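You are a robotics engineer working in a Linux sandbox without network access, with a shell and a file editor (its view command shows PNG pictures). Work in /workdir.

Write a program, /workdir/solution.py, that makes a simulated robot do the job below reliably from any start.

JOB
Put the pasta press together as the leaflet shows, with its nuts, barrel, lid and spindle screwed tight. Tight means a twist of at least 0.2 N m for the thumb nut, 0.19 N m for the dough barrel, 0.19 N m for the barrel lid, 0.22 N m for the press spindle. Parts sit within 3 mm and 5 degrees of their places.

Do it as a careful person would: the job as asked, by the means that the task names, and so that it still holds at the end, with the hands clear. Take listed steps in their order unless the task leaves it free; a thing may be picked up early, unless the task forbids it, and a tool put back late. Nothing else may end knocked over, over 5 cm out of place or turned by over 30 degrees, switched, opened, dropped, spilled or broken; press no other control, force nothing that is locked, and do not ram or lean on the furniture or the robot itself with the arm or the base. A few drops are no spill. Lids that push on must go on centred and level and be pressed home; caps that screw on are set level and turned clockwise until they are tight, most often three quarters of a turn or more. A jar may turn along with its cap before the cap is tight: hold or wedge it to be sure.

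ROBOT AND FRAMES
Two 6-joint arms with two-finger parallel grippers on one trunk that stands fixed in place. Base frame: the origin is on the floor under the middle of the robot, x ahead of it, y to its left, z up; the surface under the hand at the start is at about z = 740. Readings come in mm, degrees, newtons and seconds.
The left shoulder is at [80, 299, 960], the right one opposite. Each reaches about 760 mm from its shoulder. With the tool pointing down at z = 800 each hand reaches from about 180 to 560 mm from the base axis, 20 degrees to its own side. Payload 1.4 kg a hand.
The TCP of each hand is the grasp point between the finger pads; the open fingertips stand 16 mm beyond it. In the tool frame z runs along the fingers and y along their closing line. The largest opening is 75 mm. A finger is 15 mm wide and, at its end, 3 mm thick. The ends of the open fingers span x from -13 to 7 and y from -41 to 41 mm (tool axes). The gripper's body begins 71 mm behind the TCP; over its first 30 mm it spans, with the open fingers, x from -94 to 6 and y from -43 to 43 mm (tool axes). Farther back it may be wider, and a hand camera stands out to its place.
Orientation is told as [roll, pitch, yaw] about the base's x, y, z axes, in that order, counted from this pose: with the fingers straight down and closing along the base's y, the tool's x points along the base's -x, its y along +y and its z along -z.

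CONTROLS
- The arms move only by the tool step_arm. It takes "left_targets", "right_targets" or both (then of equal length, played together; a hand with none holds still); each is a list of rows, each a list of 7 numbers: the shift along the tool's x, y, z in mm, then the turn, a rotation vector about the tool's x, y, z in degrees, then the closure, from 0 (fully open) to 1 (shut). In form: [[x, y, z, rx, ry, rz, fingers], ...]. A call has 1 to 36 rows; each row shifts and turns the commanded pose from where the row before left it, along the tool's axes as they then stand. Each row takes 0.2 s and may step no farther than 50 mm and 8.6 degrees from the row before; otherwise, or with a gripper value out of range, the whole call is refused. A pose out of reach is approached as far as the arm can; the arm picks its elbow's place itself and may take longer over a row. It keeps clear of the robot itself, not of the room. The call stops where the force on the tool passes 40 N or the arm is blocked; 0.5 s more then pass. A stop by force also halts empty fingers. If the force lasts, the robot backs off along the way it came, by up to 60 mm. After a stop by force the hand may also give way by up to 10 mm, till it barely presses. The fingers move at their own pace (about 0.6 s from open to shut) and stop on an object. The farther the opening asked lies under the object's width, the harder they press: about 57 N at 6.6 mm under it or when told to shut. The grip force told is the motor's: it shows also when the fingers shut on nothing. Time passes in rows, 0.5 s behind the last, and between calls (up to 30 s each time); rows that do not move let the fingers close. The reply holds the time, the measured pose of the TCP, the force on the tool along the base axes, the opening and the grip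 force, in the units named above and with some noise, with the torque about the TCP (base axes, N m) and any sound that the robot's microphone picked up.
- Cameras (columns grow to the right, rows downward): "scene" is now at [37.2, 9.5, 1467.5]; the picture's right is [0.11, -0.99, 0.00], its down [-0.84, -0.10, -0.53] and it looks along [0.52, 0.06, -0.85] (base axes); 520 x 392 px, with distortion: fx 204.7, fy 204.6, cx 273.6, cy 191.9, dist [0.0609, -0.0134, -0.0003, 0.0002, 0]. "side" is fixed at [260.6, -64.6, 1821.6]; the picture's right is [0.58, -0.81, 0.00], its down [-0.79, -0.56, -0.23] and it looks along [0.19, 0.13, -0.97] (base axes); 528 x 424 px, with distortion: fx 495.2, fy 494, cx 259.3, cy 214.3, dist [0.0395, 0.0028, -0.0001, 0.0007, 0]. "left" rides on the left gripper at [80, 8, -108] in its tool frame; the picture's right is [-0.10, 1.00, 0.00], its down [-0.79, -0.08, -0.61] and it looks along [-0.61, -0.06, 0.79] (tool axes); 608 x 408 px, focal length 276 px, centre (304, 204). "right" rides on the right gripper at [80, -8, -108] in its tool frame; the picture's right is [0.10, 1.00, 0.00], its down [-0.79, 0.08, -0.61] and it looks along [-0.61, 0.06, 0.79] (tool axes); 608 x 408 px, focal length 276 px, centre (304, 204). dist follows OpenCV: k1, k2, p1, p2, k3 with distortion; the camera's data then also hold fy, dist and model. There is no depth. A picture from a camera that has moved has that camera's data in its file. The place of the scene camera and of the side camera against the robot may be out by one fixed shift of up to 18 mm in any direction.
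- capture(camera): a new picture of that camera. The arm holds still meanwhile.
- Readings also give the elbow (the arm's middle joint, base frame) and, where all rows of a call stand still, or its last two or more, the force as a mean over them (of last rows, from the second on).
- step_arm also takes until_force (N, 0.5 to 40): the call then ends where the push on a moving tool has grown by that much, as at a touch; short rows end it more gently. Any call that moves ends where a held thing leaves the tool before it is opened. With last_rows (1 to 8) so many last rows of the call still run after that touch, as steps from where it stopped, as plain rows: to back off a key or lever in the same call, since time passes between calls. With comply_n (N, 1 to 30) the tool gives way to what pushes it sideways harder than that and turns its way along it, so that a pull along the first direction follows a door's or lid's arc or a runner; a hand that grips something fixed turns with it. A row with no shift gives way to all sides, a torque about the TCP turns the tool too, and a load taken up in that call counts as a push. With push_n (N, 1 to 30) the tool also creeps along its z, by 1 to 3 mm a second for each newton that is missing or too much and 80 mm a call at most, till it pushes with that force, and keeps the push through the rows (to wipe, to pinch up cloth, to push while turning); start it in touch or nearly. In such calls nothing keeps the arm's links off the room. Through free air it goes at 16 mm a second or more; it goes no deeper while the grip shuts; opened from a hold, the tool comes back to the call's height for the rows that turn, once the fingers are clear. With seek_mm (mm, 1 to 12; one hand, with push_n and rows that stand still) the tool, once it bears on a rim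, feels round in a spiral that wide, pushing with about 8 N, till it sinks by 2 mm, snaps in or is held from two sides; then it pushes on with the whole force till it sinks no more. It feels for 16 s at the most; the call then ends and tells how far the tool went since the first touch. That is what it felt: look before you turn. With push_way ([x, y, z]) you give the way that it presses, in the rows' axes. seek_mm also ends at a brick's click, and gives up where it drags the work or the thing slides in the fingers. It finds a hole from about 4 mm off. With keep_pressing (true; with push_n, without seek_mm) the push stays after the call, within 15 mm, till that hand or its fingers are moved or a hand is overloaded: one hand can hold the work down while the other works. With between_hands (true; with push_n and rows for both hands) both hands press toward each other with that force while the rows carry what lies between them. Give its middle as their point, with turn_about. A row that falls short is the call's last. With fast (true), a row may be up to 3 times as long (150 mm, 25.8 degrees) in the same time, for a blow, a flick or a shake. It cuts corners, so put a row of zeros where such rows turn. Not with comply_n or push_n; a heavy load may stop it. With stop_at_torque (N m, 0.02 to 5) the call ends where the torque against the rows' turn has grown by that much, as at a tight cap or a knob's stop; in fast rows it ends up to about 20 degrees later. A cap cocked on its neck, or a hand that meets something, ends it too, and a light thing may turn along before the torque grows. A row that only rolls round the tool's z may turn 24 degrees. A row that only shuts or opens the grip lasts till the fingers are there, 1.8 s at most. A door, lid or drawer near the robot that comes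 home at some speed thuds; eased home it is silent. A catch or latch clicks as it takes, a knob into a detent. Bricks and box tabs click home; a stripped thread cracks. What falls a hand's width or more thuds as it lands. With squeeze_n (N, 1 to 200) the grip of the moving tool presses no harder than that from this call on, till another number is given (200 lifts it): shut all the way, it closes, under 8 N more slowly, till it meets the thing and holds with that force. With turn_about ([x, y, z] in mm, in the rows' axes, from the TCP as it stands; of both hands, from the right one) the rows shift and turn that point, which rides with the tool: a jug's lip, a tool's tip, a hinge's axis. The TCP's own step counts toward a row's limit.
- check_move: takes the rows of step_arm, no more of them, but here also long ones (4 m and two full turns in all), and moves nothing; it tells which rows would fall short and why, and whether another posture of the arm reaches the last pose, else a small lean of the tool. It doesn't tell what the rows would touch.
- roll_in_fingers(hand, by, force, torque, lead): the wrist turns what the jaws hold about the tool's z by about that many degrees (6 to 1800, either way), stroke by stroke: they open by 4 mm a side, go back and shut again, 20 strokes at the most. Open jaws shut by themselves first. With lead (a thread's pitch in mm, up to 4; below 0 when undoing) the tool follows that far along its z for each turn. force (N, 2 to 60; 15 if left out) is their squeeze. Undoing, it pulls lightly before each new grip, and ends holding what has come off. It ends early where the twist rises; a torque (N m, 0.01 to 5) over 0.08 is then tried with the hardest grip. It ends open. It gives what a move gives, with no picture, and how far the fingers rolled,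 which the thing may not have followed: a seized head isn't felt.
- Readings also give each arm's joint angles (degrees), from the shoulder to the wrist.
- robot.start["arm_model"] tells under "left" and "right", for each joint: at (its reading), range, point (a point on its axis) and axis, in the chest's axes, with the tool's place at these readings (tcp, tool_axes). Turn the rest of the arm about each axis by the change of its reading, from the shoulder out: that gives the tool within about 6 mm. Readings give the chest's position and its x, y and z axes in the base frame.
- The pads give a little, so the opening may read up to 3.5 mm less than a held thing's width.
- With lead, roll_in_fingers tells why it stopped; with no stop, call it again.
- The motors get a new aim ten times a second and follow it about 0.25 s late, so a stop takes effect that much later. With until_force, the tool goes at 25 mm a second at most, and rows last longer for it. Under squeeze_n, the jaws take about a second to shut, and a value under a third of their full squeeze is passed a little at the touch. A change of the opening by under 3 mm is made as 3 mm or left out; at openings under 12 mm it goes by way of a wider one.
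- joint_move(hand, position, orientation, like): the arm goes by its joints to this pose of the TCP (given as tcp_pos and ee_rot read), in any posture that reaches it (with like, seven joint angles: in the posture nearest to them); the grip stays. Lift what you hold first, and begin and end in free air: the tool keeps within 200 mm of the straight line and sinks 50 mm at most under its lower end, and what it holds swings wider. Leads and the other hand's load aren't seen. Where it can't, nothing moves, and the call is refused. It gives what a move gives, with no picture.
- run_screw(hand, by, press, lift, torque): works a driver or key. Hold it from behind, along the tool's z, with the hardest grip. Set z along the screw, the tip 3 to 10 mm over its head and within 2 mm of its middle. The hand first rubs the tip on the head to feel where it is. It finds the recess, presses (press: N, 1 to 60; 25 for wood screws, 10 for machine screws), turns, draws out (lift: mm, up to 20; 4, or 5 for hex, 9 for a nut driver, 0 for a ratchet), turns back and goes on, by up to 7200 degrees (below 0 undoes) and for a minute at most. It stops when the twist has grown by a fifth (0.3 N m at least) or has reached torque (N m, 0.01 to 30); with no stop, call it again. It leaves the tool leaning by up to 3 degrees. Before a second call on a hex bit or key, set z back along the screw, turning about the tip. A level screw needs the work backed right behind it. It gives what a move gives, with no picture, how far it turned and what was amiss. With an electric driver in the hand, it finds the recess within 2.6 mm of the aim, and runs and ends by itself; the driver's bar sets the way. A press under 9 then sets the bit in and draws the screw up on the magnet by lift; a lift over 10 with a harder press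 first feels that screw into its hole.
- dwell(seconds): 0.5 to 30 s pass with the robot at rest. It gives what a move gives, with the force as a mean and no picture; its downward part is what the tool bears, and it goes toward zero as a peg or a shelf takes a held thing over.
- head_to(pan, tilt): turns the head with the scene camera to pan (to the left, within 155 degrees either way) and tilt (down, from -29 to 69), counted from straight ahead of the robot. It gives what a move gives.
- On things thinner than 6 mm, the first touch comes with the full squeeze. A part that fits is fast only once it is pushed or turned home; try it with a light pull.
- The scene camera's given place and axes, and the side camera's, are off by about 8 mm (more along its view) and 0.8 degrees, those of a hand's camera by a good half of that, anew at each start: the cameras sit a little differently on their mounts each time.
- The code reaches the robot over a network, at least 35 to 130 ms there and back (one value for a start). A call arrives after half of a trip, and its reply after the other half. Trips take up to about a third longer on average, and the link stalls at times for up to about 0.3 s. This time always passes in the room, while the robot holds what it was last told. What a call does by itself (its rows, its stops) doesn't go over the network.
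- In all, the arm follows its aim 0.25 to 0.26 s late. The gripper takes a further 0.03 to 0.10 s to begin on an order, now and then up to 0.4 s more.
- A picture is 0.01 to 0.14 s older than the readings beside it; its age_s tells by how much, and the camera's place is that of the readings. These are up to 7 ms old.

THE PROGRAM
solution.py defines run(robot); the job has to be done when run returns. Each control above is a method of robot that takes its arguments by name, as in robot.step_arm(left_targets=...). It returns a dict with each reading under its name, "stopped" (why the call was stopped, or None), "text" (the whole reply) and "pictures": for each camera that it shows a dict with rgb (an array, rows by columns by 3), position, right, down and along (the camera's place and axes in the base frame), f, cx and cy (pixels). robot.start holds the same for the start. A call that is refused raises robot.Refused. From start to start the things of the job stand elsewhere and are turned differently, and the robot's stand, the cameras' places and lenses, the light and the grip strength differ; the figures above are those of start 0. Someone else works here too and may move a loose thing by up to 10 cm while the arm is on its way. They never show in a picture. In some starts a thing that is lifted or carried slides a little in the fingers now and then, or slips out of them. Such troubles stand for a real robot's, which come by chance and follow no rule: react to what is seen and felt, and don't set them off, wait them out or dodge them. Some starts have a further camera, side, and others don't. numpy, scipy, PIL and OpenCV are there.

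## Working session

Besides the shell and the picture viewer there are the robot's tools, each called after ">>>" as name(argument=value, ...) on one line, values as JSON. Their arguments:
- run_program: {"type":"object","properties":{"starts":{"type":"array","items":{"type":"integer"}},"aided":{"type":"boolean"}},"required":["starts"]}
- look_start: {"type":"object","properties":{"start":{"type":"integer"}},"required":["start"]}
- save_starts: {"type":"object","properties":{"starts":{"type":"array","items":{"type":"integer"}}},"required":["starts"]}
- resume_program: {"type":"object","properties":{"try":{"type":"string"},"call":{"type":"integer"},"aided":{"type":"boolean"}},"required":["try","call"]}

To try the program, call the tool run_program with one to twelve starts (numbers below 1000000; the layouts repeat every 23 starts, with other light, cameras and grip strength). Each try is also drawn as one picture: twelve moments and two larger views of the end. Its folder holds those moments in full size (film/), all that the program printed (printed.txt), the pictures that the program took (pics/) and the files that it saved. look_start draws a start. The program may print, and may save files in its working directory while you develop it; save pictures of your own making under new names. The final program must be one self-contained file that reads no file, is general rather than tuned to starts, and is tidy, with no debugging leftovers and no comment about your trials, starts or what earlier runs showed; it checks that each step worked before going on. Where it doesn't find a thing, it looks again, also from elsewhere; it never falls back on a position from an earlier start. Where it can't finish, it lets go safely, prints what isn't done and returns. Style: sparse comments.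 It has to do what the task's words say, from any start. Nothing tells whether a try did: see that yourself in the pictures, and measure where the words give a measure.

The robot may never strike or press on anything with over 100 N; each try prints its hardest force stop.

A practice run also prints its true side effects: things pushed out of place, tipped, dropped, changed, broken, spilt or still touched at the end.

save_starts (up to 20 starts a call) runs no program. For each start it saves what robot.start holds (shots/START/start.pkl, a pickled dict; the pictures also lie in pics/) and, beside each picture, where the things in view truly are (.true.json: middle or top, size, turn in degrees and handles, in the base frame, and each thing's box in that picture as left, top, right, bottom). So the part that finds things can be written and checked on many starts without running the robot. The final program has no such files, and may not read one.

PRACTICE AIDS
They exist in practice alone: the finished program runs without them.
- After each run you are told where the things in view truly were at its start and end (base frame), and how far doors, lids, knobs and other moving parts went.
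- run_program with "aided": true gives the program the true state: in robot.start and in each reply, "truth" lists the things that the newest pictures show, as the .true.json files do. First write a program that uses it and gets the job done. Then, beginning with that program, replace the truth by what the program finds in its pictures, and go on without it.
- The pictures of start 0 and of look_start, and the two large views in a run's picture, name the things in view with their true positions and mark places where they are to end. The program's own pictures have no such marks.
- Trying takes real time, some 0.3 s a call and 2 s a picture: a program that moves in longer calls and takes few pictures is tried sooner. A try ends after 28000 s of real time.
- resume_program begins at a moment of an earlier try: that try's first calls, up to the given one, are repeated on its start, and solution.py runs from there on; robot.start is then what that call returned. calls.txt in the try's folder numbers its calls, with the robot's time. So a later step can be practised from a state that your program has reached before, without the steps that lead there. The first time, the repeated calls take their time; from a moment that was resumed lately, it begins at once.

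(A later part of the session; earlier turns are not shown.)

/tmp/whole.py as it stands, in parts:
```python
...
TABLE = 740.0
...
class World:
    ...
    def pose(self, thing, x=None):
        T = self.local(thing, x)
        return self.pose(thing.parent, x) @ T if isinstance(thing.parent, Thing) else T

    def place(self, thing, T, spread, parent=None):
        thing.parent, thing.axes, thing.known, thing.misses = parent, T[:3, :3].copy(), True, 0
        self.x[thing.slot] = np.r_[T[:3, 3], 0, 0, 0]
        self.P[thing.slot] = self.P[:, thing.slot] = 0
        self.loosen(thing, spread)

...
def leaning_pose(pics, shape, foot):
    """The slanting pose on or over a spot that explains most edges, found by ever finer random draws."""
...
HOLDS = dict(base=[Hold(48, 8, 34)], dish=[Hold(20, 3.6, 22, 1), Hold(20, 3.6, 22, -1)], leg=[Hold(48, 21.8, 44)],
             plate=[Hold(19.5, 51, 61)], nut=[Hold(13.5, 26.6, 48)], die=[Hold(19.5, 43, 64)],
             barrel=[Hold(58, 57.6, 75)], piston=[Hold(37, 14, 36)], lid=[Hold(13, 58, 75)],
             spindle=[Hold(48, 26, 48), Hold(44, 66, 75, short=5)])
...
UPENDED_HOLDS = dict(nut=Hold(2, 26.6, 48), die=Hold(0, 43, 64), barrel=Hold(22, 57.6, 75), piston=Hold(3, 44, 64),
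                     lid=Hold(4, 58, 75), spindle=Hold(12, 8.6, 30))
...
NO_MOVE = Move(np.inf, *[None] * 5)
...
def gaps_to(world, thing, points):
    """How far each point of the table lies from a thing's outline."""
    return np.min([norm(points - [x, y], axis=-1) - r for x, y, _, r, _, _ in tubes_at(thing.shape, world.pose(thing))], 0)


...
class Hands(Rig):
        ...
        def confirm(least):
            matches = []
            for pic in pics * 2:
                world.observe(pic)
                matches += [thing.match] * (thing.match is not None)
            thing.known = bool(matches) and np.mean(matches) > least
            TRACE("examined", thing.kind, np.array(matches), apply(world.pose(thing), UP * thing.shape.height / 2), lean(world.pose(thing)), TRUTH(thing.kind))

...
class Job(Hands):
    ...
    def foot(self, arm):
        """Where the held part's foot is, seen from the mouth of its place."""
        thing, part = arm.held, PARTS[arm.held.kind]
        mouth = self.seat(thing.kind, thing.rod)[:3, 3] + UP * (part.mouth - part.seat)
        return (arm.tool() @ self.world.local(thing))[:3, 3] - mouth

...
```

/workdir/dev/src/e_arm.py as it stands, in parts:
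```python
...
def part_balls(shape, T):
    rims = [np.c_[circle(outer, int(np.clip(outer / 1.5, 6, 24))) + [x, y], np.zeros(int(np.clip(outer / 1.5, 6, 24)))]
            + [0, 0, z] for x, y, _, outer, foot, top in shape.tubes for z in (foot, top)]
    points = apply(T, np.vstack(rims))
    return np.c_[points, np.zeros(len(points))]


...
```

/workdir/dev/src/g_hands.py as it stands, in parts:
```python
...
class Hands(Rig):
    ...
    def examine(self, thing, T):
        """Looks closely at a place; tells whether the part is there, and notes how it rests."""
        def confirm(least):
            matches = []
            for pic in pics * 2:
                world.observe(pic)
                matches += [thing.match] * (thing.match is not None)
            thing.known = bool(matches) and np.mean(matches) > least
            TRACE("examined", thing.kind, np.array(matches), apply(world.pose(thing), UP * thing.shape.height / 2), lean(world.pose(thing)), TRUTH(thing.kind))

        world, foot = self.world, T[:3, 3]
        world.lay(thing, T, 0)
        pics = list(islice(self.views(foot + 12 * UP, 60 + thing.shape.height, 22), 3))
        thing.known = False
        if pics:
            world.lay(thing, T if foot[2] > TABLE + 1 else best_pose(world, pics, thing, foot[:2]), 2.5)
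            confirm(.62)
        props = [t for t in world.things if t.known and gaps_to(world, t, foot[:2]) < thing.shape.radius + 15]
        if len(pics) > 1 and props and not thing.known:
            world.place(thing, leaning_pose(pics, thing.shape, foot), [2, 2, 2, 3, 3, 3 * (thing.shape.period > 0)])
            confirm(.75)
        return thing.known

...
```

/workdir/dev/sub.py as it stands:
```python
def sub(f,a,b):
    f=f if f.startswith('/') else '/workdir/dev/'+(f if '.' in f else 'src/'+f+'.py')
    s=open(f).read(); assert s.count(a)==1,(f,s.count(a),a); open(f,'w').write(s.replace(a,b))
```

```bash
cd /workdir/dev; cat src/f_plans.py; sed -n 1,60p src/e_arm.py
```

```text
# ---------------------------------------------------------------- planning

PINCH = np.array([-1.0, 0, 7])  # the middle of the pads' ends, in the tool frame

# The ways to hold each part: the height of the pinch, the width there, the opening to come with, the side of the
# fingers that the dish's middle lies on, and how far short the fingers stop.
Hold = namedtuple("Hold", "pinch width opening wall short", defaults=[0, 0])
HOLDS = dict(base=[Hold(48, 8, 34)], dish=[Hold(20, 3.6, 22, 1), Hold(20, 3.6, 22, -1)], leg=[Hold(48, 21.8, 44)],
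             plate=[Hold(19.5, 51, 61)], nut=[Hold(13.5, 26.6, 48)], die=[Hold(19.5, 43, 64)],
             barrel=[Hold(58, 57.6, 75)], piston=[Hold(37, 14, 36)], lid=[Hold(13, 58, 75)],
             spindle=[Hold(48, 26, 48), Hold(44, 66, 75, short=5)])
LYING_HOLDS = dict(leg=Hold(45, 21.8, 42, short=4), barrel=Hold(52, 57.6, 75), piston=Hold(17, 44, 64),
                   spindle=Hold(45, 66, 75, short=2))
UPENDED_HOLDS = dict(nut=Hold(2, 26.6, 48), die=Hold(0, 43, 64), barrel=Hold(22, 57.6, 75), piston=Hold(3, 44, 64),
                     lid=Hold(4, 58, 75), spindle=Hold(12, 8.6, 30))
FALLS = dict(nut=(9, 20), die=(7, 20), lid=(2, 20), piston=(7, 20))  # the last degrees onto the side and onto the foot
# The heights of a part's foot over the table where it meets its place and where it sits, and how far it is led in.
Part = namedtuple("Part", "mouth seat guided")
PARTS = dict(dish=Part(17, 14, 3), leg=Part(95, 14, 81), plate=Part(95, 74, 21), nut=Part(95, 82, 0),
             die=Part(92, 82, 8), barrel=Part(92, 82, 0), piston=Part(159, 100, 38), lid=Part(159, 149, 0),
             spindle=Part(171, 145, 18))
# For each thread: its pitch and length, how far the hand turns to either side, and how far it rises to turn back.
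Thread = namedtuple("Thread", "pitch length sweep lift")
THREADS = dict(nut=Thread(1.25, 7.5, 104, 0), barrel=Thread(2, 5, 104, 0), lid=Thread(2, 5, 104, 0),
               spindle=Thread(1.5, 8.3, 90, 16))
TURNED_IN = ("nut", "barrel", "lid")  # these find their threads only while they turn
TILTS = (0, 10, 20, 30, 38, 45, 51, 56, 60, 63, 66)

Grip = namedtuple("Grip", "yaw tilt hold")
Move = namedtuple("Move", "cost arm thing take put target")
NO_MOVE = Move(np.inf, *[None] * 5)


def grip_frame(foot, grip):
    """The tool's frame when it pinches an upright part."""
    R, point, wall = pointing(grip.yaw, grip.tilt), foot + grip.hold.pinch * UP, grip.hold.wall
    if wall:
        R, point = R @ rx(-11 * wall), point - 46.9 * wall * R[:, 1]
    return frame(R, point - R @ (PINCH + grip.hold.short * UP))


def tipped(T):
    """The frame that the grips on a part at T are counted in: level if it stands, else tipped as the part is."""
    if not 5 < lean(T) < 155:
        return frame(ry(180 * toppled(T)), T[:3, 3])
    toward = rz(heading(T[:, 2]))
    return frame(toward @ ry(lean(T)) @ (np.eye(3) if toppled(T) else toward.T), T[:3, 3])


def tool_on(T, grip):
    return tipped(T) @ grip_frame(np.zeros(3), grip)


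def ease(arm, frames, gap, tubes):
    """The cost of standing at these tool frames, from the posture and the room left; inf if it cannot be."""
    cost, room = 0, 99
    for T in frames:
        q = arm.joints(T, rounds=1)
        if spare(q) < 1:
            return np.inf
        balls = arm.balls(q, T, gap)
        room = min(room, clearance(balls, tubes), 3 * (balls[:, 2] - balls[:, 3] - TABLE).min() + 5)
        cost = max(cost, 1 - ramp(spare(q), 0, 14) + (q[5] / 150) ** 2 + (q[4] / 50) ** 2)
    return cost + 4 * (1 - ramp(room, 0, 14)) ** 2 if room > 1 else np.inf


def yaws_at(arm, point):
    return heading(point - shoulder(arm.side)) + np.arange(-96, 97, 12)


def overhung(world, thing):
    """Whether a rising part would meet the handle of the standing spindle."""
    spindle, rim = world.one("spindle"), part_balls(thing.shape, world.pose(thing))[:, :2]
    return thing is not spindle and spindle in loose_things(world) and gaps_to(world, spindle, rim).min() < 6


def plan_takes(arm, thing, tilts):
    """For each way of holding a thing, the grips that take it, as (cost, grip), the best first."""
    world, kind = arm.world, thing.kind
    T, tubes = world.pose(thing), obstacles(world, [thing])

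    def cost(grip):
        G, extra = tool_on(T, grip), ((grip.tilt - 10) / 28) ** 2
        near = tubes
        if by_ends(grip.hold):
            extra += 9
        elif kind == "spindle":
            extra += (wrap(grip.yaw - heading(T[:, 0]), 180) / 26) ** 4
            near = np.vstack([tubes, tubes_at(thing.shape, T)[-4:]])
        return extra + max(ease(arm, [G, backed(G, 25), backed(G, 55)], grip.hold.opening, near),
                           ease(arm, [G, raised(G, 25)], grip.hold.width, tubes))

    def by_ends(hold):
        return kind == "spindle" and hold.width > 60

    for tilt, hold in product(() if overhung(world, thing) else tilts, HOLDS[kind]):
        yaws = heading(T[:, 1]) + np.array([0, 180]) if by_ends(hold) else yaws_at(arm, T[:3, 3])
        yield sorted((cost(grip), grip) for grip in (Grip(yaw, tilt, hold) for yaw in yaws))


def plan_move(arm, thing, targets, holds):
    """The best way for an arm to set a thing at one of the target frames, given the ways to take it."""
    world, kind, part = arm.world, thing.kind, PARTS[thing.kind]
    tubes, best = obstacles(world, [thing]), Move(np.inf, arm, thing, None, None, targets[0])

    def put_cost(grip, target, fitted):
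        foot = target[:3, 3] + UP * fitted * max(part.mouth - part.seat - 9, 0)
        G = grip_frame(foot, grip)
        frames = [G, raised(G, 14)] + [backed(G, 35)] * (grip.tilt > 0)
        if fitted and kind in TURNED_IN:
            frames.append(grip_frame(foot + 8 * UP, grip._replace(yaw=heading(foot - shoulder(arm.side)))))
        elif fitted and part.guided > 9:
            deep = raised(G, 9 - part.guided)
            frames += [deep, backed(deep, 30), backed(deep, 65)]
        return ease(arm, frames, min(grip.hold.width + 10, 75), tubes)

    for takes, target in product(holds, targets):
        fitted = target[2, 3] > TABLE + 1
        if kind == "plate":
            pairs = [(cost, take, take.yaw + heading(target[:, 0]) - take_yaw(arm, thing, take) + k)
                     for cost, take in takes for k in (0, 120, 240)]
        else:
            pairs = [(*takes[0], yaw) for yaw in yaws_at(arm, target[:3, 3])[-3 * (fitted and kind in TURNED_IN):]]
        for cost, take, yaw in pairs:
            put = take._replace(yaw=yaw)
            if cost < best.cost and (cost := cost + put_cost(put, target, fitted)) < best.cost:
                best = Move(cost, arm, thing, take, put, target)
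    return best


def take_yaw(arm, thing, take):
    """The heading of a thing at the moment when it is taken."""
    T = arm.world.pose(thing)
    return heading((grip_frame(UP, take) @ T if thing is arm.held else T)[:, 0])


def cheapest(moves):
    return min(moves, key=lambda move: move.cost, default=NO_MOVE)


def plan_righting(arms, thing, spots):
    """The first of the easiest moves that stand a toppled part up: from its head onto its side, from there onto
    its foot, and before either to a spot with more room. Each arm has its own spots."""
    def cost(arm, T, grip):
        G, balls = tool_on(T, grip), gripper_balls(round(grip.hold.opening))
        if (apply(G, balls[:, :3])[:, 2] - balls[:, 3])[balls[:, 3] > 15].min() < TABLE + 12:
            return np.inf
        return ease(arm, [G, backed(G, 25), backed(G, 55)], grip.hold.opening, tubes) ** 2

    def ways(T, grip, aslant=()):
        along = (0, *aslant) if toppled(T) else [heading(T[:, 2])]
        return [grip._replace(yaw=grip.yaw + k) for k in (along if 5 < lean(T) < 155 else range(0, 360, 20))]

    def endings(tip, hold, tilts, later=lambda spot, yaw: 0):
        """For each arm and each tilt of its grip, the best way to leave the part tipped so far."""
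        for arm, tilt, s in product(arms, tilts, (1, -1)):
            grip, end = Grip(90 - 90 * s, s * tilt, hold), NO_MOVE
            for spot, yaw in product(spots[arm], range(0, 360 if tip % 180 else 1, 20)):
                for put in ways(target := resting(shape, spot, yaw, tip), grip):
                    if (c := cost(arm, target, put)) < end.cost and (c := c + later(tuple(spot), yaw)) < end.cost:
                        end = Move(c, arm, thing, grip, put, target)
            if end.arm:
                yield end

    def start(T, ends, aslant=()):
        return cheapest(end._replace(cost=end.cost + cost(end.arm, T, take), take=take)
                        for end in ends for take in ways(T, end.take, aslant))

    def further(tip, ends):
        return cache(lambda spot, yaw: 4 + start(resting(shape, np.array(spot), yaw, tip), ends).cost)

    shape, T, tubes = thing.shape, arms[0].world.pose(thing), obstacles(arms[0].world, [thing])
    hold, (to_side, to_foot) = LYING_HOLDS.get(thing.kind, HOLDS[thing.kind][0]), FALLS.get(thing.kind, (0, 0))
    last = list(endings(to_foot, hold, (45, 50, 55, 60)))
    if lean(T) < 155:
        ends = last + list(endings(90, hold, range(70, 160, 17), further(90, last)))
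        move = start(T, ends)
        return move if move.cost < 20 else start(T, ends, range(-42, 43, 7))
    hold = UPENDED_HOLDS[thing.kind]
    first = list(endings(90 + to_side, hold, (133, 138, 143), further(90, last)))
    return start(T, first + list(endings(180, hold, [175], further(180, first))))


def trail(middle, rod, goal):
    """The ways of a rod and of the base's middle when that rod is pulled straight till the middle is at goal."""
    end = rod + goal - middle
    for _ in range(4):
        rods, tail, middles = np.linspace(rod, end, 13), rod + (middle - rod) * 1.9, []
        for p in rods:
            tail = p + (tail - p) * norm(middle - rod) * 1.9 / norm(tail - p)
            middles.append(p + (tail - p) / 1.9)
        end = end + goal - middles[-1]
    return rods, np.array(middles)


def map_cells():
    return MAP_CORNER + CELL * np.dstack(np.mgrid[:MAP_SIZE[0], :MAP_SIZE[1]])


def cell_of(xy):
    return tuple(np.clip(np.round((xy - MAP_CORNER) / CELL).astype(int), 0, np.subtract(MAP_SIZE, 1)).T)


def free_table(world, pics):
    """For each cell of the map, how far the table round it bears nothing but known things."""
    wood = sum(pic.from_above(np.uint8(pic.colour("wood") > 128) * pic.clear, TABLE) for pic in pics)
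    seen = sum(pic.from_above(pic.clear, TABLE) for pic in pics)
    free, cells = wood > np.maximum(.25 * seen, .5), map_cells()
    for thing in world.things:
        if thing.known:
            free |= norm(cells - world.pose(thing)[:2, 3], axis=2) < thing.shape.radius + 10 + .4 * thing.shape.height
    free = cv2.morphologyEx(np.uint8(free), cv2.MORPH_CLOSE, np.ones((5, 5)))
    taken = (free == 0) & (seen > .5) & (cells[..., 0] > 260)
    world.strangers = [(*xy, 0, 8, TABLE, TABLE + 50) for xy in cells[::6, ::6][
        (taken & (cv2.dilate(free, np.ones((13, 13))) > 0))[::6, ::6]]]
    return CELL * cv2.distanceTransform(np.pad(free, 1), cv2.DIST_L2, 5)[1:-1, 1:-1]


def reach(side, xy):
    return norm(xy - shoulder(side)[:2], axis=-1)


def loose_things(world):
    return [t for t in world.things if t.known and t.parent is None and t.kind != "base"]


def strays(world):
    """The loose parts that have gone from their places."""
    return [t for t in loose_things(world) if t.kind in PARTS and t.misses >= t.patience]


def gaps_to(world, thing, points):
    """How far each point of the table lies from a thing's outline."""
    return np.min([norm(points - [x, y], axis=-1) - r for x, y, _, r, _, _ in tubes_at(thing.shape, world.pose(thing))], 0)


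def corridor(world, site):
    """Where the base's middle may pass on its way to the site."""
    B = world.pose(world.one("base"))
    rod = max(apply(B, np.c_[RODS, np.zeros(3)])[:, :2], key=lambda p: (p - B[:2, 3]) @ (site - B[:2, 3]))
    return np.vstack([np.linspace(B[:2, 3], site, 13), trail(B[:2, 3], rod, site)[1]])


def in_the_way(world, way, margin=14, margin_at_end=24):
    def blocks(gaps):
        return gaps.min() < min(DISC.radius + margin, gaps[0] - 2) or gaps[-1] < DISC.radius + margin_at_end
    return [t for t in loose_things(world) if blocks(gaps_to(world, t, way))]


def plan_site(world, free):
    """Where to bring the base so that both arms can work over it with the fingers straight down."""
    middle = world.pose(world.one("base"))[:2, 3]

    def cost(site):
        way, far = corridor(world, site), [reach(side, site) for side in (1, -1)]
        if free[cell_of(way)].min() < min(DISC.radius + 10, free[cell_of(middle)] - 3):
            return np.inf
        return (sum(dict(holder=50, spindle=6).get(t.kind, 1) for t in in_the_way(world, way))
                + max(min(far) - 360, 0) / 5 + min(max(max(far) - 405, 0) / 12, 8) + norm(site - middle) / 150)

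    sites = np.mgrid[290:440:10, -300:301:10].reshape(2, -1).T.astype(float)
    return min((site for site in sites if 320 < min(reach(1, site), reach(-1, site)) < 380), key=cost)


def spare_spots(world, free, thing, near, sides, way=None):
    """Bare spots on the table for a thing, the best first; the arms on these sides are to reach them."""
    spots = np.mgrid[230:620:15, -620:540:15].reshape(2, -1).T.astype(float)
    room = np.min([free[cell_of(spots)] + 10] + [gaps_to(world, t, spots) for t in world.things
                                                 if t.known and t.parent is None and t is not thing], 0)
    press = world.pose(world.one("base"))[None, :2, 3] if way is None else way
    room = np.minimum(room, norm(spots[:, None] - press, axis=2).min(1) - DISC.radius - 25) - thing.shape.radius
    cost = 5 * (1 - ramp(room, 10, 65)) ** 2 + norm(spots - near, axis=1) / 400
    cost += sum(np.maximum(abs(reach(side, spots) - 370) - 60, 0) / 35 for side in sides)
    return [spots[i] for i in np.argsort(cost) if room[i] > 20 and (thing.parent or norm(spots[i] - near) > 40)]


def well_apart(spots, count, distance=70):
    chosen = []
    for spot in spots:
        if len(chosen) < count and all(norm(spot - other) > distance for other in chosen):
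            chosen.append(spot)
    return chosen


def plan_haul(arms, site):
    """The best next pull at one of the base's rods: (cost, arm, grip, the rod's way)."""
    world = arms[0].world
    base = world.one("base")
    B, tubes, best = world.pose(base), obstacles(world, [base]), (np.inf, None, None, None)
    middle, rods = B[:2, 3], apply(B, np.c_[RODS, np.zeros(3)])
    left = norm(site - middle)
    lead = np.r_[(site - middle) * 60 / left, 0]  # the soft arm is commanded this far ahead
    for short, (i, rod) in product([k for k in (0, 15, 30, 50, 80, 120, 170) if k < .7 * left], enumerate(rods)):
        if (rod[:2] - middle) @ (site - middle) < 15 * left and left - short > 70:
            continue
        way, middles = trail(middle, rod[:2], site + (middle - site) * short / left)
        if in_the_way(world, middles, 6, 6) or abs(norm(middles[-1] - site) - short) > 5:
            continue
        way, swerve = np.c_[way, np.full(len(way), rod[2])], norm(middles - np.linspace(*middles[[0, -1]], 13), axis=1).max()
        others = np.vstack([tubes] + [[*p[:2], 0, 4, TABLE, TABLE + 95] for p in np.delete(rods, i, 0)])
        for arm, tilt, aside in product(arms, (5, 15, 25, 33, 40), range(-45, 46, 15)):
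            grip = Grip(heading(way[6] - shoulder(arm.side)) + aside, tilt, HOLDS["base"][0])
            G, cost = grip_frame(rod, grip), (short > 0) + short / 80 + (tilt / 40) ** 2 + swerve / 20
            for frames, gap, near in (([G, backed(G, 30), backed(G, 60)], 34, others),
                                      ([grip_frame(p, grip) for p in way[3::3]], 30, tubes),
                                      ([grip_frame(way[-1] + lead, grip)], 8, np.array(BODY))):
                cost += ease(arm, frames, gap, near) if cost < best[0] else 0
            best = min(best, (cost, arm, grip, way), key=lambda plan: plan[0])
    return best


# ---------------------------------------------------------------- clearance

@cache
def gripper_balls(gap):
    """Balls (x, y, z, radius) in the tool frame that fill the fingers, the gripper's body and the camera."""
    balls = []
    for z in (14.5, 9, 3, -4, -12, -21, -31, -42, -54):
        radius = np.interp(-z, [-15, 16, 53], [1.5, 3.2, 11.5])
        far = np.interp(-z, [-16.5, 2, 48, 64], [-3, -18, -48, -58])
        count = int((8 - far) / max(1.6 * radius, 6)) + 2
        balls += [(x, s * (gap / 2 + radius), z, radius)
                  for x in np.linspace(far + radius, 8 - radius, count) for s in (1, -1)]
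    wide = max(gap / 2 + 24, 45) - 16
    balls += [(x, y, z, 17) for x in (-8, -32, -56, -79) for y in np.linspace(-wide, wide, 5) for z in (-80, -98)]
    balls += [(-44, 0, z, 42) for z in (-125, -160)] + [(20, 0, -115, 18), (48, 0, -120, 22)]
    balls += [(76, y, -116, 25) for y in (-14, 0, 14)]
    return np.array(balls)


def part_balls(shape, T):
    rims = [np.c_[circle(outer, int(np.clip(outer / 1.5, 6, 24))) + [x, y], np.zeros(int(np.clip(outer / 1.5, 6, 24)))]
            + [0, 0, z] for x, y, _, outer, foot, top in shape.tubes for z in (foot, top)]
    points = apply(T, np.vstack(rims))
    return np.c_[points, np.zeros(len(points))]


# The robot's own stand, neck and shoulders.
BODY = [(-9831, 0, 0, 10000, 0, 861), (-60, 0, 0, 130, 0, 1500), (60, 300, 0, 65, 0, 1000), (60, -300, 0, 65, 0, 1000)]


def obstacles(world, but=()):
    """The things that are not held, as upright tubes in the base frame."""
    tubes = BODY + world.strangers
    for thing in world.things:
        if thing.known and thing not in but and thing.parent not in (1, -1):
            tubes += tubes_at(thing.shape, world.pose(thing))
    return np.array(tubes).reshape(-1, 6)


def clearance(balls, tubes):
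    low, high = balls[:, :3].min(0) - 50, balls[:, :3].max(0) + 50
    tubes = tubes[(tubes[:, :2] + tubes[:, 3:4] > low[:2]).all(1) & (tubes[:, :2] - tubes[:, 3:4] < high[:2]).all(1)]
    balls = balls[balls[:, 2] - balls[:, 3] < tubes[:, 5].max(initial=0) + 30]
    if not len(balls):
        return 999.0
    r = norm(balls[:, None, :2] - tubes[:, :2], axis=2)
    across = np.maximum(r - tubes[:, 3], np.where(tubes[:, 2] > 0, tubes[:, 2] - r, -999))
    along = np.maximum(tubes[:, 4] - balls[:, 2:3], balls[:, 2:3] - tubes[:, 5])
    apart = np.hypot(np.maximum(across, 0), np.maximum(along, 0)) + np.minimum(np.maximum(across, along), 0)
    return (apart - balls[:, 3:]).min()


def between(A, B, share):
    return frame(turn(share * turn_of(B[:3, :3] @ A[:3, :3].T)) @ A[:3, :3], (1 - share) * A[:3, 3] + share * B[:3, 3])


def raised(T, by):
    return shift(0, 0, by) @ T
```

```bash
cd /workdir/dev; cat src/h_job.py
```

```text
# ---------------------------------------------------------------- the job

ORDER = ["dish"] + ["leg"] * 3 + ["plate"] + ["nut"] * 3 + ["die", "barrel", "piston", "lid", "spindle"]
TIGHT = .65  # N m as read, with up to a third of it lost in the wrist's friction


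class Job(Hands):
    def seat(self, kind, rod):
        """The frame of a part that is in its place."""
        world = self.world
        T = world.pose(world.one("base")) @ shift(*(RODS[rod] if kind in ("leg", "nut") else (0, 0)), PARTS[kind].seat)
        under = dict(die="plate", barrel="plate", piston="barrel", lid="barrel", spindle="lid").get(kind)
        if under:
            T[:2, 3] = world.pose(world.one(under))[:2, 3]
        return T

    def within(self, thing, height):
        """Whether a part stands upright in its place, or up to some height over it."""
        T = self.world.pose(thing)
        off = T[:3, 3] - self.seat(thing.kind, thing.rod)[:3, 3]
        return norm(off[:2]) < 2.8 and -3 < off[2] < height + 2.3 and lean(T) < 4.5

    def fix(self, thing, yaw=0, height=0):
        """Notes that a part is on the press."""
        base = self.world.one("base")
        T = frame(rz(yaw), self.seat(thing.kind, thing.rod)[:3, 3] + height * UP)
        self.world.place(thing, inv(self.world.pose(base)) @ T, [.4, .4, .5, .2, .2, 3 * (thing.shape.period > 0)], base)

    def plan(self, things):
        """The easiest move of one of these like parts to a place that is free."""
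        kind, moves = things[0].kind, []
        rods = sorted(set(range(World.COUNTS[kind])) - {t.rod for t in self.world.all(kind) if t.fitted})
        seats = [self.seat(kind, rod) for rod in rods]
        for arm, thing in product(self.arms, things):
            move = plan_move(arm, thing, seats, plan_takes(arm, thing, TILTS[:1] if kind in TURNED_IN else TILTS))
            moves.append(move._replace(cost=move.cost + .3 * (arm is not self.active)))
        move = min(moves, key=lambda m: (m.cost, self.world.pose(m.thing)[0, 3]))
        move.thing.rod = next(rod for rod, seat in zip(rods, seats) if seat is move.target)
        return move

    def over(self, move, height):
        """The tool's frame that has the held part's foot at a height over the mouth of its place."""
        thing, part = move.thing, PARTS[move.thing.kind]
        return self.carrying(move, raised(self.seat(thing.kind, thing.rod), part.mouth - part.seat + height))

    def foot(self, arm):
        """Where the held part's foot is, seen from the mouth of its place."""
        thing, part = arm.held, PARTS[arm.held.kind]
        mouth = self.seat(thing.kind, thing.rod)[:3, 3] + UP * (part.mouth - part.seat)
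        return (arm.tool() @ self.world.local(thing))[:3, 3] - mouth

    def entered(self, arm):
        *off, height = self.foot(arm)
        return norm(off) < 12 and height < (-3.5 if arm.held.kind in TURNED_IN else -7.5)

    def check_both(self, arm):
        """Makes sure of the held part and of the press under it."""
        base = self.world.one("base")
        self.check_hold(arm)
        if base.match is not None and base.match < .35:
            raise Setback("the base is not where it was")

    def line_up(self, move, offset):
        arm, thing = move.arm, move.thing
        for count in range(4):
            self.check_both(arm)
            q = arm.q
            if arm.settle(shift(*offset, 0) @ self.over(move, 0), self.world.local(thing)[:3, 3], across=.9, along=2.5,
                          twist=.7 if thing.kind == "plate" else 12, dip=5) and (count or q is arm.q):
                return

    def enter(self, move):
        """Lowers the held part into the mouth of its place; if it lands on the rim, tries round about."""
        world, arm, thing = self.world, move.arm, move.thing
        arm.travel(self.over(move, 22))
        world.loosen(world.one("base"), [.5, .5, 0, 0, 0, .3])
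        self.check_both(arm)
        for offset in [(0, 0), (0, 0), *circle(2, 6)[[0, 3, 1, 4, 2, 5]]]:
            arm.glide(self.over(move, 6), step=8)
            self.line_up(move, offset)
            TRACE("before", self.foot(arm))
            arm.dip(self.foot(arm)[2] + 8)
            TRACE("peck", thing.kind, offset, self.foot(arm), "lean", lean(arm.tool() @ world.local(thing)), arm.aim - arm.q)
            if thing.kind == "dish":
                return
            roll = arm.q[5]
            if thing.kind in TURNED_IN:
                self.stroke(arm, thing, self.over(move, -11), 16)
                self.check_hold(arm)
            elif self.foot(arm)[2] > -8:
                arm.dip(12)
            TRACE("then", self.foot(arm))
            if self.entered(arm):
                return
            if thing.kind in TURNED_IN:
                arm.follow(arm.arc(arm.tool(), self.seat(thing.kind, thing.rod)[:3, 3], roll - arm.q[5], 16), fast=True)
                arm.glide(raised(arm.tool(), 10))
        raise Setback(f"the {thing.kind} does not go in")

    def slide_home(self, move):
        arm, part = move.arm, PARTS[move.thing.kind]
        while (depth := -self.foot(arm)[2]) < part.guided - 3:
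            arm.glide(self.over(move, -min(depth + 20, part.guided)), step=7)
            TRACE("slide", self.foot(arm), arm.aim - arm.q)
            if -self.foot(arm)[2] < depth + 2:
                break
        if part.guided == part.mouth - part.seat:
            arm.dip(np.clip(self.foot(arm)[2] + part.guided + 3, 2, 12))
            TRACE("home", self.foot(arm), arm.aim - arm.q)

    def insert(self, things):
        """Takes one of these like parts and sets it in its place, or on its thread."""
        move = self.plan(things)
        for _ in range(3):
            if move.cost < (4.5 if move.thing.kind in TURNED_IN else 8):
                break
            self.set_aside(move.thing, [min((1, -1), key=lambda side: reach(side, move.target[:2, 3]))])
            move = self.plan([move.thing])
        arm, thing = move.arm, move.thing
        TRACE("INSERT", thing.kind, thing.rod, move.cost, arm.name, move.take, move.put)
        if move.cost == np.inf:
            raise Setback(f"there is no way to put the {thing.kind} in")
        self.take(move)
        self.enter(move)
        height = THREADS[thing.kind].length if thing.kind in THREADS else 0
        if thing.kind in TURNED_IN:
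            arm.held = None
            self.fix(thing, 0, height - 1)
        else:
            self.slide_home(move)
            self.fix(thing, heading(self.let_go(arm)[:, 0]), height)
            self.withdraw(arm, 40 if height else 65)
        return thing

    def stroke(self, arm, thing, start, step):
        """Grips a part and turns it as far as the wrist goes; tells whether it got tight."""
        axis = self.seat(thing.kind, thing.rod)[:3, 3]
        out = heading(axis - shoulder(arm.side))
        for _ in range(4):
            left = wrap(heading(-arm.tool()[:, 0]) - out) + THREADS[thing.kind].sweep
            start = spun(start, axis, wrap(heading(-start[:, 0]) - heading(-arm.tool()[:, 0])))
            stopped = left > 4 and arm.follow(arm.arc(start, axis, left, step), opening=0 if arm.opening else None,
                                              fast=True, stop_at_torque=.25 + step / 80)
            TRACE("stroke", apply(arm.tool(), PINCH) - axis, arm.q[5], arm.aim - arm.q, arm.moment, arm.gap)
            if left > 4 and not arm.grips():
                raise Setback(f"the fingers missed the {thing.kind}")
            if not stopped:
                return arm.moment[2] > TIGHT
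            if self.tighten(arm, axis):
                return True
        return False

    @staticmethod
    def tighten(arm, axis):
        """Turns on in small steps; tells whether the twist rose well over what is asked."""
        start = arm.tool()
        for angle in range(3, 36, 2):
            if arm.q[5] > HIGHEST[5] - 8:
                break
            arm.follow([arm.near(spun(start, axis, angle))])
            TRACE("tighten", angle, arm.aim - arm.q, arm.moment, arm.gap)
            if arm.moment[2] > TIGHT:
                return True
            if arm.moment[2] < .27 and angle > 6:
                break
        return False

    def first_grip(self, arm, thing):
        """The grip with which a stroke begins; on the spindle, the fingers lie beside the handle."""
        T = self.world.pose(thing)
        out = heading(T[:3, 3] - shoulder(arm.side))
        aside = wrap(heading(T[:, 0]) - out - 14, 180) + 14 if thing.kind == "spindle" else THREADS[thing.kind].sweep
        return Grip(out + aside, 0, HOLDS[thing.kind][0])

    def come_over(self, thing):
        """Brings the upright fingers round a part that sits on its thread."""
        def room(arm):
            foot = self.world.pose(thing)[:3, 3]
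            grip = Grip(heading(foot - shoulder(arm.side)), 0, HOLDS[thing.kind][0])
            return min(spare(arm.joints(grip_frame(foot, grip))), 6) + (arm is self.active)

        self.sight(self.active, thing, .5)
        arm = max(self.arms, key=room)
        self.come_to(arm, thing, self.first_grip(arm, thing), far=36)

    def screw(self, thing):
        """Turns a part that sits on its thread, stroke by stroke, till it is tight."""
        world, kind, thread, hold = self.world, thing.kind, THREADS[thing.kind], HOLDS[thing.kind][0]
        if self.active.opening:
            self.come_over(thing)
        arm, seat, bias = self.active, self.seat(kind, thing.rod)[:3, 3], np.zeros(3)
        out, advance = heading(seat - shoulder(arm.side)), thread.pitch * thread.sweep / 180

        def height():
            return world.pose(thing)[2, 3] - seat[2]

        def start():
            return grip_frame(seat + height() * UP, self.first_grip(arm, thing))

        for count in range(int(thread.length / advance) + 8):
            if not arm.opening:
                end = shift(*bias) @ start()
                back = wrap(heading(-arm.tool()[:, 0]) - out) - wrap(heading(-end[:, 0]) - out)
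                first = raised(spun(end, seat, -back), thread.lift)
                path = arm.arc(first, seat, back, 16)
                if thread.lift:
                    path = [arm.near(first)] * 2 + path + [path[-1], arm.near(end)]
                arm.follow(path, opening=hold.opening, fast=True)
                bias = np.clip(bias - .6 * (arm.tool() - start())[:3, 3], -6, 6)
                TRACE("back", count, height(), (arm.tool() - start())[:3, 3], arm.q[5])
                if count % 4 == 0:
                    world.loosen(thing, [0, 0, 1.5, 0, 0, 0])
                    self.look(arm, thing)
                    TRACE("   seen", height(), "truth", TRUTH(kind))
                arm.settle(start(), PINCH, across=3.5, along=2.5, twist=8, tilt=2.5, tries=4)
            ahead = heading(world.pose(thing)[:, 0]) - heading(arm.tool()[:, 0])
            tight = self.stroke(arm, thing, start(), 16 if height() > (1.6 if count else 4.5) else 8)
            self.fix(thing, heading(arm.tool()[:, 0]) + ahead, 0 if tight else max(height() - advance, 0))
            if tight:
                arm.relax()
                arm.grip(hold.opening)
                self.withdraw(arm, 50)
                return
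        raise Setback(f"the {kind} does not get tight")

    def put_in(self, kind):
        """Puts the next part of a kind in its place, from wherever it is, and checks that it sits."""
        world = self.world
        if not any(leg.fitted for leg in world.all("leg")):
            self.bring_base()
        things = [t for t in world.all(kind) if not t.fitted]
        thing = next((t for t in things if t.parent), None)
        if not (thing and self.within(thing, THREADS[kind].length + 3 if kind in THREADS else 0)):
            thing = self.insert([thing] if thing else things)
        CHECKPOINT(self, "inserted")
        if kind in THREADS:
            self.screw(thing)
            world.loosen(world.one("base"), [.7, .7, 0, 0, 0, 2])
        world.loosen(thing, [.7, .7, 2, 1.5, 1.5, 0])
        self.look(self.active, thing)
        TRACE("CHECK", kind, thing.match, world.local(thing)[:3, 3], lean(world.local(thing)), "truth", TRUTH(kind), TRUTH("base"))
        if not (seen(thing, .62) and self.within(thing, 0) or self.inspect(thing) and self.within(thing, 0)):
            raise Setback(f"the {kind} does not sit right")
        if kind not in ("plate", "dish"):
            self.fix(thing, heading(world.pose(thing)[:, 0]))
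        thing.fitted = True
        TRACE("FITTED", kind, thing.match, world.local(thing)[:3, 3], "truth", TRUTH(kind), TRUTH("base"))
        CHECKPOINT(self, kind)

    def refind(self, thing):
        """A part that was last near its place is first looked for there."""
        if thing.kind in ORDER:
            T = self.world.pose(thing)
            off = T[:3, 3] - self.seat(thing.kind, thing.rod)[:3, 3]
            if norm(off[:2]) < 15:
                length = THREADS[thing.kind].length if thing.kind in THREADS else 0
                self.fix(thing, heading(T[:, 0]), np.clip(off[2], 0, length) if thing.parent else length)
                if self.inspect(thing):
                    return
        super().refind(thing)

    def free_hand(self):
        """A part that is already in the mouth of its place is left there."""
        arm = self.active
        if arm.held and self.entered(arm):
            arm.sync()
            self.let_go(arm)
        super().free_hand()

    def recover(self, thorough):
        """Frees the hand, finds the press, the part in work and moved parts again, and stands up what has toppled."""
        world, base = self.world, self.world.one("base")
        self.free_hand()
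        if self.busy:
            middle = np.r_[world.pose(base)[:2, 3], TABLE + 50]
            if not (base.known and any(seen(base, .55) for _ in islice(self.views(middle, 190), 2))):
                self.refind(base)
            if self.busy is not base and not self.busy.fitted:
                self.refind(self.busy)
            if thorough:
                self.survey()
        for thing in strays(world):
            thing.patience *= 2
            self.refind(thing)
        for thing in loose_things(world):
            self.stand_up(thing)

    def find_all(self):
        world, pics = self.world, self.survey()
        if self.free is None:
            calibrate(world, pics)
            if world.one("base").known:
                self.free = free_table(world, pics)
        else:
            self.pick_out(pics)
        missing = {t.kind for t in world.things if not t.known and t.kind in HOLDS}
        TRACE("FOUND", [(t.kind, world.pose(t)[:2, 3].round()) for t in world.things if t.known])
        if missing:
            raise Setback("not found: " + ", ".join(sorted(missing)))

    def persist(self, step, *arguments):
        """Does a step, and anew after a setback."""
        for attempt in range(9):
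            try:
                if attempt:
                    self.recover(attempt % 3 == 0)
                return step(*arguments)
            except Setback as setback:
                print("Setback:", setback)
                TRACE("SETBACK", setback)
        raise Setback("too many setbacks")

    def assemble(self):
        for arm in self.arms:
            arm.sync()
            arm.follow([inverse(arm.side, station(arm.side, *PARK))])
        self.persist(self.find_all)
        CHECKPOINT(self, "surveyed")
        self.persist(self.bring_base)
        for kind in ORDER:
            self.persist(self.put_in, kind)

    def retire(self):
        """Leaves the hands empty and clear."""
        for _ in range(3):
            try:
                if self.active:
                    self.free_hand()
                    self.active.travel(station(self.active.side, *PARK))
                return
            except Setback as setback:
                print("Setback:", setback)


def run(robot):
    job = Job(robot)
    try:
        job.assemble()
    except Setback as setback:
        print("Stopping:", setback)
    finally:
        job.retire()
        left = [t.kind for t in job.world.things if t.kind in ORDER and not t.fitted]
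        print("Not done: " + ", ".join(left) if left else "The pasta press is put together.")
```

```bash
cd /workdir/dev; cp -r src src_bak9; cat > e.py <<'EOF'
from sub import sub
sub('g_hands', '''        props = [t for t in world.things if t.known and gaps_to(world, t, foot[:2]) < thing.shape.radius + 15]
        if len(pics) > 1 and props and not thing.known:
            world.place(thing, leaning_pose(pics, thing.shape, foot), [2, 2, 2, 3, 3, 3 * (thing.shape.period > 0)])
            confirm(.75)
''', '''        props = [t for t in world.things if t.known and t.kind in HOLDS]
        if len(pics) > 1 and not thing.known and any(gaps_to(world, t, foot[:2]) < thing.shape.radius + 15 for t in props):
            world.place(thing, leaning_pose(pics, thing.shape, foot), [2, 2, 2, 3, 3, 3 * (thing.shape.period > 0)])
            confirm(.75)
            thing.known &= part_balls(thing.shape, world.pose(thing))[:, 2].min() > TABLE - 7
''')
sub('f_plans', '''    hold = UPENDED_HOLDS[thing.kind]
''', '''    if not (hold := UPENDED_HOLDS.get(thing.kind)):
        return NO_MOVE
''')
EOF
python e.py; grep -n "TIPS\b" src/*.py | head; grep -n "def toppled" -A4 src/*.py; sed -n 60,330p src/e_arm.py
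```

```text
src/b_shapes.py:71:TIPS = dict(leg=(90,), nut=(90, 180), die=(90, 180), barrel=(90, 180), piston=(90, 126, 180), lid=(90, 180),
src/d_finding.py:122:        for tip, pic in product((0, *TIPS.get(thing.kind, ())), pics):
src/a_geometry.py:80:def toppled(T):
src/a_geometry.py-81-    return lean(T) > 45
src/a_geometry.py-82-
src/a_geometry.py-83-
src/a_geometry.py-84-def wrap(angle, period=360):
    return shift(0, 0, by) @ T


def backed(T, by):
    """The tool's frame drawn back along its fingers and, the more it leans, upward."""
    return raised(T @ shift(0, 0, -by), .4 * by * norm(T[:2, 2]))


def spun(T, axis, angle):
    """The frame T turned clockwise about an upright axis."""
    return shift(*axis[:2], 0) @ frame(rz(-angle)) @ shift(*-axis[:2], 0) @ T


# ---------------------------------------------------------------- moving an arm

class Arm:
    """Moves one arm in true coordinates and works against its joints' friction."""
    PULSE_GAIN = np.array([.6, .75, .6, .55, .45, .5])
    TRAIL = np.array([.3, 1.3, 1.05, 1.4, 1.05, .95])  # how far a moving joint trails its command
    GIVE = np.array([0, .025, .07, .31, .31, .31])  # degrees for each N mm of load per degree
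    WEIGHTS = dict(plate=3.5, nut=.5, die=1.5, barrel=2.5, lid=.8, spindle=1.5, dish=.5, piston=.4, leg=.1)

    def __init__(self, rig, name):
        self.rig, self.world, self.name, self.side = rig, rig.world, name, SIDES[name]
        self.breakaway = np.array([1.05, 2.3, 1.7, 1.8, 1.55, 1.4])  # the pulse that just moves a resting joint
        self.opening, self.held, self.taken_by = 75.0, None, None
        self.q = self.aim = self.gap = self.moment = None

    def read(self, reply):
        R = Rotation.from_euler("xyz", reply[self.name + "_ee_rot"], degrees=True).as_matrix() @ DOWN
        q = inverse(self.side, frame(R, reply[self.name + "_tcp_pos"]))
        if q is None or q[2] < BEND + 8:
            j = reply[self.name + "_joint angles"]
            q = np.array([-self.side * j[0], j[1], j[3], j[4], self.side * (90 - j[5]), -self.side * j[6]])
        self.q, self.gap, self.moment = q, reply[self.name + "_finger_gap"], np.array(reply[self.name + "_moment"])
        if self.aim is None:
            self.aim = q

    def tool(self):
        return self.world.tool(self.side, self.q, self.q - self.aim)

    def joints(self, T, lag=np.zeros(6), rounds=3):
        """The readings at which the tool truly is at T; None out of reach."""
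        near = T @ inv(self.tool()) @ forward(self.side, self.q)
        for _ in range(rounds):
            q = inverse(self.side, near)
            if q is None:
                return None
            near = near @ inv(self.world.tool(self.side, q, lag)) @ T
        return inverse(self.side, near)

    def holding(self, q):
        """The command at which the joints rest at q."""
        if self.held:
            middle = apply(self.world.local(self.held), UP * self.held.shape.height / 2)
            q = q + self.GIVE * self.WEIGHTS[self.held.kind] * self.rates(middle, q)[2]
        return q - [0, .3, .15, 0, 0, 0]

    @staticmethod
    def drag(q):
        """The shoulder's friction grows as the arm stretches out."""
        return np.eye(6)[1] * 1.1 * (levers(q)[0] - .7)

    def balls(self, q, T, gap, load=None):
        elbow, first, second, nominal = links(self.side, q)
        own = gripper_balls(round(gap))
        limb = [first + k * (elbow - first) for k in (0, .2, .4, .7)] + [second]
        balls = [np.c_[apply(T, own[:, :3]), own[:, 3]], np.c_[apply(T @ inv(nominal), limb), np.full(5, 48)]]
        if load:
            balls.append(part_balls(load.shape, T @ self.world.local(load)))
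        return np.vstack(balls)

    def row_count(self, start, end, most=7.8):
        D = inv(forward(self.side, start)) @ forward(self.side, end)
        return int(max(norm(D[:3, 3]) / 44, norm(turn_of(D[:3, :3])) / most, abs(end - start).max() / most)) + 1

    def send(self, aims, opening=None, **options):
        """Plays joint aims, a row each unless they lie too far apart. Returns why it stopped, if it did.

        A new opening is set first, with the arm at rest. A pure roll gives a stop on torque its axis."""
        rows, lead = [], [self.aim + np.eye(6)[5]] * ("stop_at_torque" in options)
        for i, aim in enumerate(lead + [self.holding(self.q)] * 2 * (opening is not None) + list(aims)):
            if i == len(lead) + 1 and opening is not None:
                self.opening = opening
            aim = np.clip(aim, LOWEST - 1.7, HIGHEST + 1.7)
            count = self.row_count(self.aim, aim, 20 if options.get("fast") else 7.8)
            for q in np.linspace(self.aim, aim, count + 1)[1:]:
                D, self.aim = inv(forward(self.side, self.aim)) @ forward(self.side, q), q
                rows.append([*map(float, D[:3, 3]), *map(float, turn_of(D[:3, :3])), 1 - self.opening / 75])
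        for i in range(0, len(rows), 36):
            reply = self.rig.call("step_arm", **{self.name + "_targets": rows[i:i + 36]}, **options)
            stopped = reply["stopped"] or ("out of reach" in reply["text"] and "out of reach")
            if stopped:
                TRACE("send stopped", [line for line in reply["text"].splitlines() if "reach" in line], self.force, self.moment)
                self.sync()
                return stopped
        return None

    def sync(self):
        """Makes the commanded pose known again; any stop resets it, for both arms."""
        for _ in range(5):
            self.aim = np.clip(self.q, LOWEST, HIGHEST)
            T = forward(self.side, self.aim)
            angles = Rotation.from_matrix(T[:3, :3] @ DOWN).as_euler("xyz", degrees=True)
            try:
                self.rig.call("joint_move", hand=self.name, position=T[:3, 3].tolist(), orientation=angles.tolist())
                return
            except Setback:  # too near the robot itself
                away = [*map(float, T[:3, :3].T @ [9, 0, 18]), 0, 0, 0, 1 - self.opening / 75]
                self.rig.call("step_arm", **{self.name + "_targets": [away]})
        raise Setback(f"the {self.name} arm is stuck")

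    def follow(self, path, **options):
        """Goes through joint readings, each joint led by as much as it trails. Tells if the twist stopped it."""
        for _ in range(2):
            aims, at, ways = [], self.q, np.zeros(6)
            for q in path:
                ways = np.where(abs(q - at) > .04, np.sign(q - at), ways)
                aims.append(self.holding(q) + ways * (self.TRAIL + self.drag(q)))
                at = q
            stopped = self.send(aims + aims[-1:], **options)
            if not stopped or "stop_at_torque" in options and "torque" in stopped:
                return bool(stopped)
            if stopped != "out of reach":
                break
            path = path[np.argmin([norm(q - self.q) for q in path]):]
        raise Setback(f"the {self.name} arm was stopped: {stopped}")

    def line(self, start, goal, step):
        D = inv(start) @ goal
        count = int(max(norm(D[:3, 3]) / step, norm(turn_of(D[:3, :3])) / 7)) + 1
        return [self.near(between(start, goal, k / count)) for k in range(1, count + 1)]

    def arc(self, start, axis, angle, step):
        """Joint readings that turn the tool clockwise about an upright axis, beginning gently."""
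        angles = np.cumsum(np.minimum(5 * np.arange(1, 40), step))
        angles = np.sign(angle) * np.r_[angles[angles < abs(angle) - 2], abs(angle)]
        return [self.near(spun(start, axis, a)) for a in angles]

    def glide(self, goal, step=15):
        self.follow(self.line(self.tool(), goal, step))

    def near(self, T):
        """Joint readings for T or, out of reach, for a pose drawn in and leaning forward, or else the nearest."""
        def miss(q):
            M = self.world.tool(self.side, q, np.zeros(6))
            return np.r_[M[:3, 3] - T[:3, 3], 2 * turn_of(M[:3, :3] @ T[:3, :3].T)]

        out = rz(heading(T[:3, 3] - shoulder(self.side)))
        for k in range(25):
            q = self.joints(frame(out @ ry(-2 * k) @ out.T @ T[:3, :3], T[:3, 3] - 4 * k * out[:, 0]), rounds=2)
            if spare(q) > 0:
                return q
        return least_squares(miss, np.clip(self.q, LOWEST + 1, HIGHEST - 1), bounds=(LOWEST, HIGHEST), ftol=1e-3).x

    def travel(self, goal):
        """Goes up, across and down to the goal, clear of all that is known."""
        def column(T, top):
            count = int(np.ceil((top - T[2, 3]) / 30))
            return [self.near(raised(T, by)) for by in np.linspace(0, top - T[2, 3], count + 1)]

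        start, tubes, best = self.tool(), np.vstack([obstacles(self.world), (0, 0, 0, 2000, 0, TABLE - 12)]), None
        for rise in (0, 25, 50, 80, 110, 145, 180, 220):
            top = min(max(start[2, 3], goal[2, 3]) + rise, 1060)
            up, down = column(start, max(top, start[2, 3])), column(goal, max(top, goal[2, 3]))[::-1]
            way = norm(forward(self.side, up[-1])[:3, 3] - forward(self.side, down[0])[:3, 3])
            count = int(max(way / 14, abs(up[-1] - down[0]).max() / 4)) + 1
            room = min(clearance(self.balls(q, self.world.tool(self.side, q, np.zeros(6)),
                                            max(self.gap, self.opening), self.held), tubes)
                       for q in np.linspace(up[-1], down[0], count + 1))
            if best is None or room > best[0]:
                best = room, up[1:] + list(np.linspace(up[-1], down[0], count // 3 + 2)[1:]) + down[1:]
            if room > 20 or (room > 3 and way < 15 and count < 3):
                break
        self.follow(best[1])

    def rates(self, point, q):
        """How a point on the tool and the tool's axes move with each joint."""
        T = forward(self.side, q)
        moved = [forward(self.side, q + .1 * unit) for unit in np.eye(6)]
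        return np.array([np.r_[apply(M, point) - apply(T, point), turn_of(M[:3, :3] @ T[:3, :3].T)] for M in moved]).T * 10

    def pulse(self, change):
        """Moves joints by a fraction of a degree with a one-row pulse, and leaves them at rest."""
        before, wanted = self.q, abs(change) > .05
        size = np.sign(change) * wanted * (self.breakaway + self.drag(before) + np.minimum(abs(change) / self.PULSE_GAIN, 3))
        rest = self.holding(before)
        aims = [rest + size, rest + change * wanted]
        if self.row_count(self.aim, aims[0]) + self.row_count(*aims) > 2:
            aims = [rest]
            for joints in ([1, 1, 0, 0, 0, 0], [0, 0, 1, 0, 1, 0], [0, 0, 0, 1, 0, 1]):
                aims += [aims[-1] + size * joints, aims[-1] + change * wanted * joints]
        if self.send(aims) not in (None, "out of reach"):
            raise Setback(f"the {self.name} arm was stopped")
        excess = ((self.q - before) * np.sign(change) - abs(change)) / (abs(change) + .25)
        self.breakaway = np.clip(self.breakaway - .3 * wanted * np.clip(excess, -1, 1), .8, 3)

    def settle(self, goal, point=(0, 0, 0), across=1.0, along=1.5, twist=3.0, tilt=1.2, tries=7, dip=0):
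        """Brings a point on the tool to where it is with the tool at goal, or so that a dip will."""
        limits = np.array([across, across, along, tilt, tilt, twist])
        for _ in range(tries):
            T, J = self.tool(), self.rates(point, self.q)
            error = np.r_[apply(goal, point) - apply(T, point), turn_of(goal[:3, :3] @ T[:3, :3].T)]
            if dip:
                error[:2] -= J[:2, 1] * error[2] / J[2, 1]
                error[2:] -= J[2:, 1] * -dip / J[2, 1]
            TRACE("settle", error)
            if max(norm(error[:2]) / across, *(abs(error[2:]) / limits[2:])) < 1:
                return True
            weighted, effort = J / limits[:, None], np.diag([3, 1.5, 1.8, .8, .5, .5]) ** 2
            change = np.linalg.solve(weighted.T @ weighted + effort / max(1, norm(error / limits) / 3) ** 2,
                                     weighted.T @ (error / limits))
            if abs(change).max() > 1.5:
                self.follow([self.q + change])
            else:
                self.pulse(change)
        return False

    def dip(self, depth):
        """Lowers the tool by the shoulder joint alone; the other joints rest in their friction."""
        change = np.eye(6)[1] * -depth / self.rates((0, 0, 0), self.q)[2, 1]
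        self.follow(np.linspace(self.q, self.q + change, int(abs(depth) / 3) + 2)[1:])

    def relax(self):
        """Takes the command back to where the arm stands."""
        self.send([self.holding(self.q)] * 2)

    def grip(self, opening):
        self.send([], opening)

    def grips(self, slack=4.5):
        """Whether the shut fingers stand as far apart as the thing that they came for is wide."""
        return max(self.taken_by.hold.width - slack, 1) < self.gap < self.taken_by.hold.width + 3

    def look(self):
        shot = self.rig.call("capture", camera=self.name)["pictures"][self.name]
        return Picture(shot, self.side, self.q, self.q - self.aim, self.gap)


class Rig:
    def __init__(self, robot):
        self.robot, self.world = robot, World()
        self.arms = [Arm(self, name) for name in SIDES]
        for arm in self.arms:
            arm.read(robot.start)

    def call(self, control, **arguments):
        try:
            reply = getattr(self.robot, control)(**arguments)
        except self.robot.Refused as refusal:
            raise Setback(f"{control} was refused: {refusal}") from refusal
        if "left_tcp_pos" in reply:
            for arm in self.arms:
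                arm.read(reply)
        return reply
```

```bash
cd /workdir; ls -d tries/055* 2>/dev/null || ls; grep -h "examined" $(ls -d */055* */055*/* 2>/dev/null | xargs -I{} find {} -name printed.txt | sort -u) | cut -c1-260 | head -50; grep -n '"plate"\|plate=' dev/src/b_shapes.py; sed -n 1,30p dev/src/b_shapes.py
```

```text
dev
pics
runs
shots
solution.py
start0
39:    "plate": Shape([Ring(22.7, 17.3), Ring(24.8, 17.3)]


# ---------------------------------------------------------------- the parts

class Shape:
    """Edges and bulk of a part in its own frame, whose origin is the middle of its foot."""

    def __init__(self, edges, tubes=(), patches=(), period=0):
        self.edges = edges
        self.tubes = tubes      # x, y, inner radius, outer radius, foot, top
        self.patches = patches  # colour, inner radius, outer radius, z
        self.period = period    # the turn after which it looks the same; 0 if round
        self.radius = max((np.hypot(t[0], t[1]) + t[3] for t in tubes), default=0)
        self.core = self.radius if self.radius > 80 else min(self.radius, 33)
        self.height = max((t[5] for t in tubes), default=0)


# Edges. One that often does not show is faint: its absence counts for little.
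Ring = namedtuple("Ring", "radius z sure x y axes half", defaults=[1, 0, 0, np.eye(3), 181])
Bar = namedtuple("Bar", "a b radius sure", defaults=[0, 1])
FAINT = .25


def post(radius, foot, top, sure=1, x=0, y=0):
    return Bar((x, y, foot), (x, y, top), radius, sure)


RODS = circle(66, 3, 90)
HOLES = circle(12.5, 6)
DISC = Shape([Ring(81.6, 11.2), Ring(81.7, 1)], [(0, 0, 0, 81.6, 0, 11.2)], [("red", 40, 78, 12)])
```

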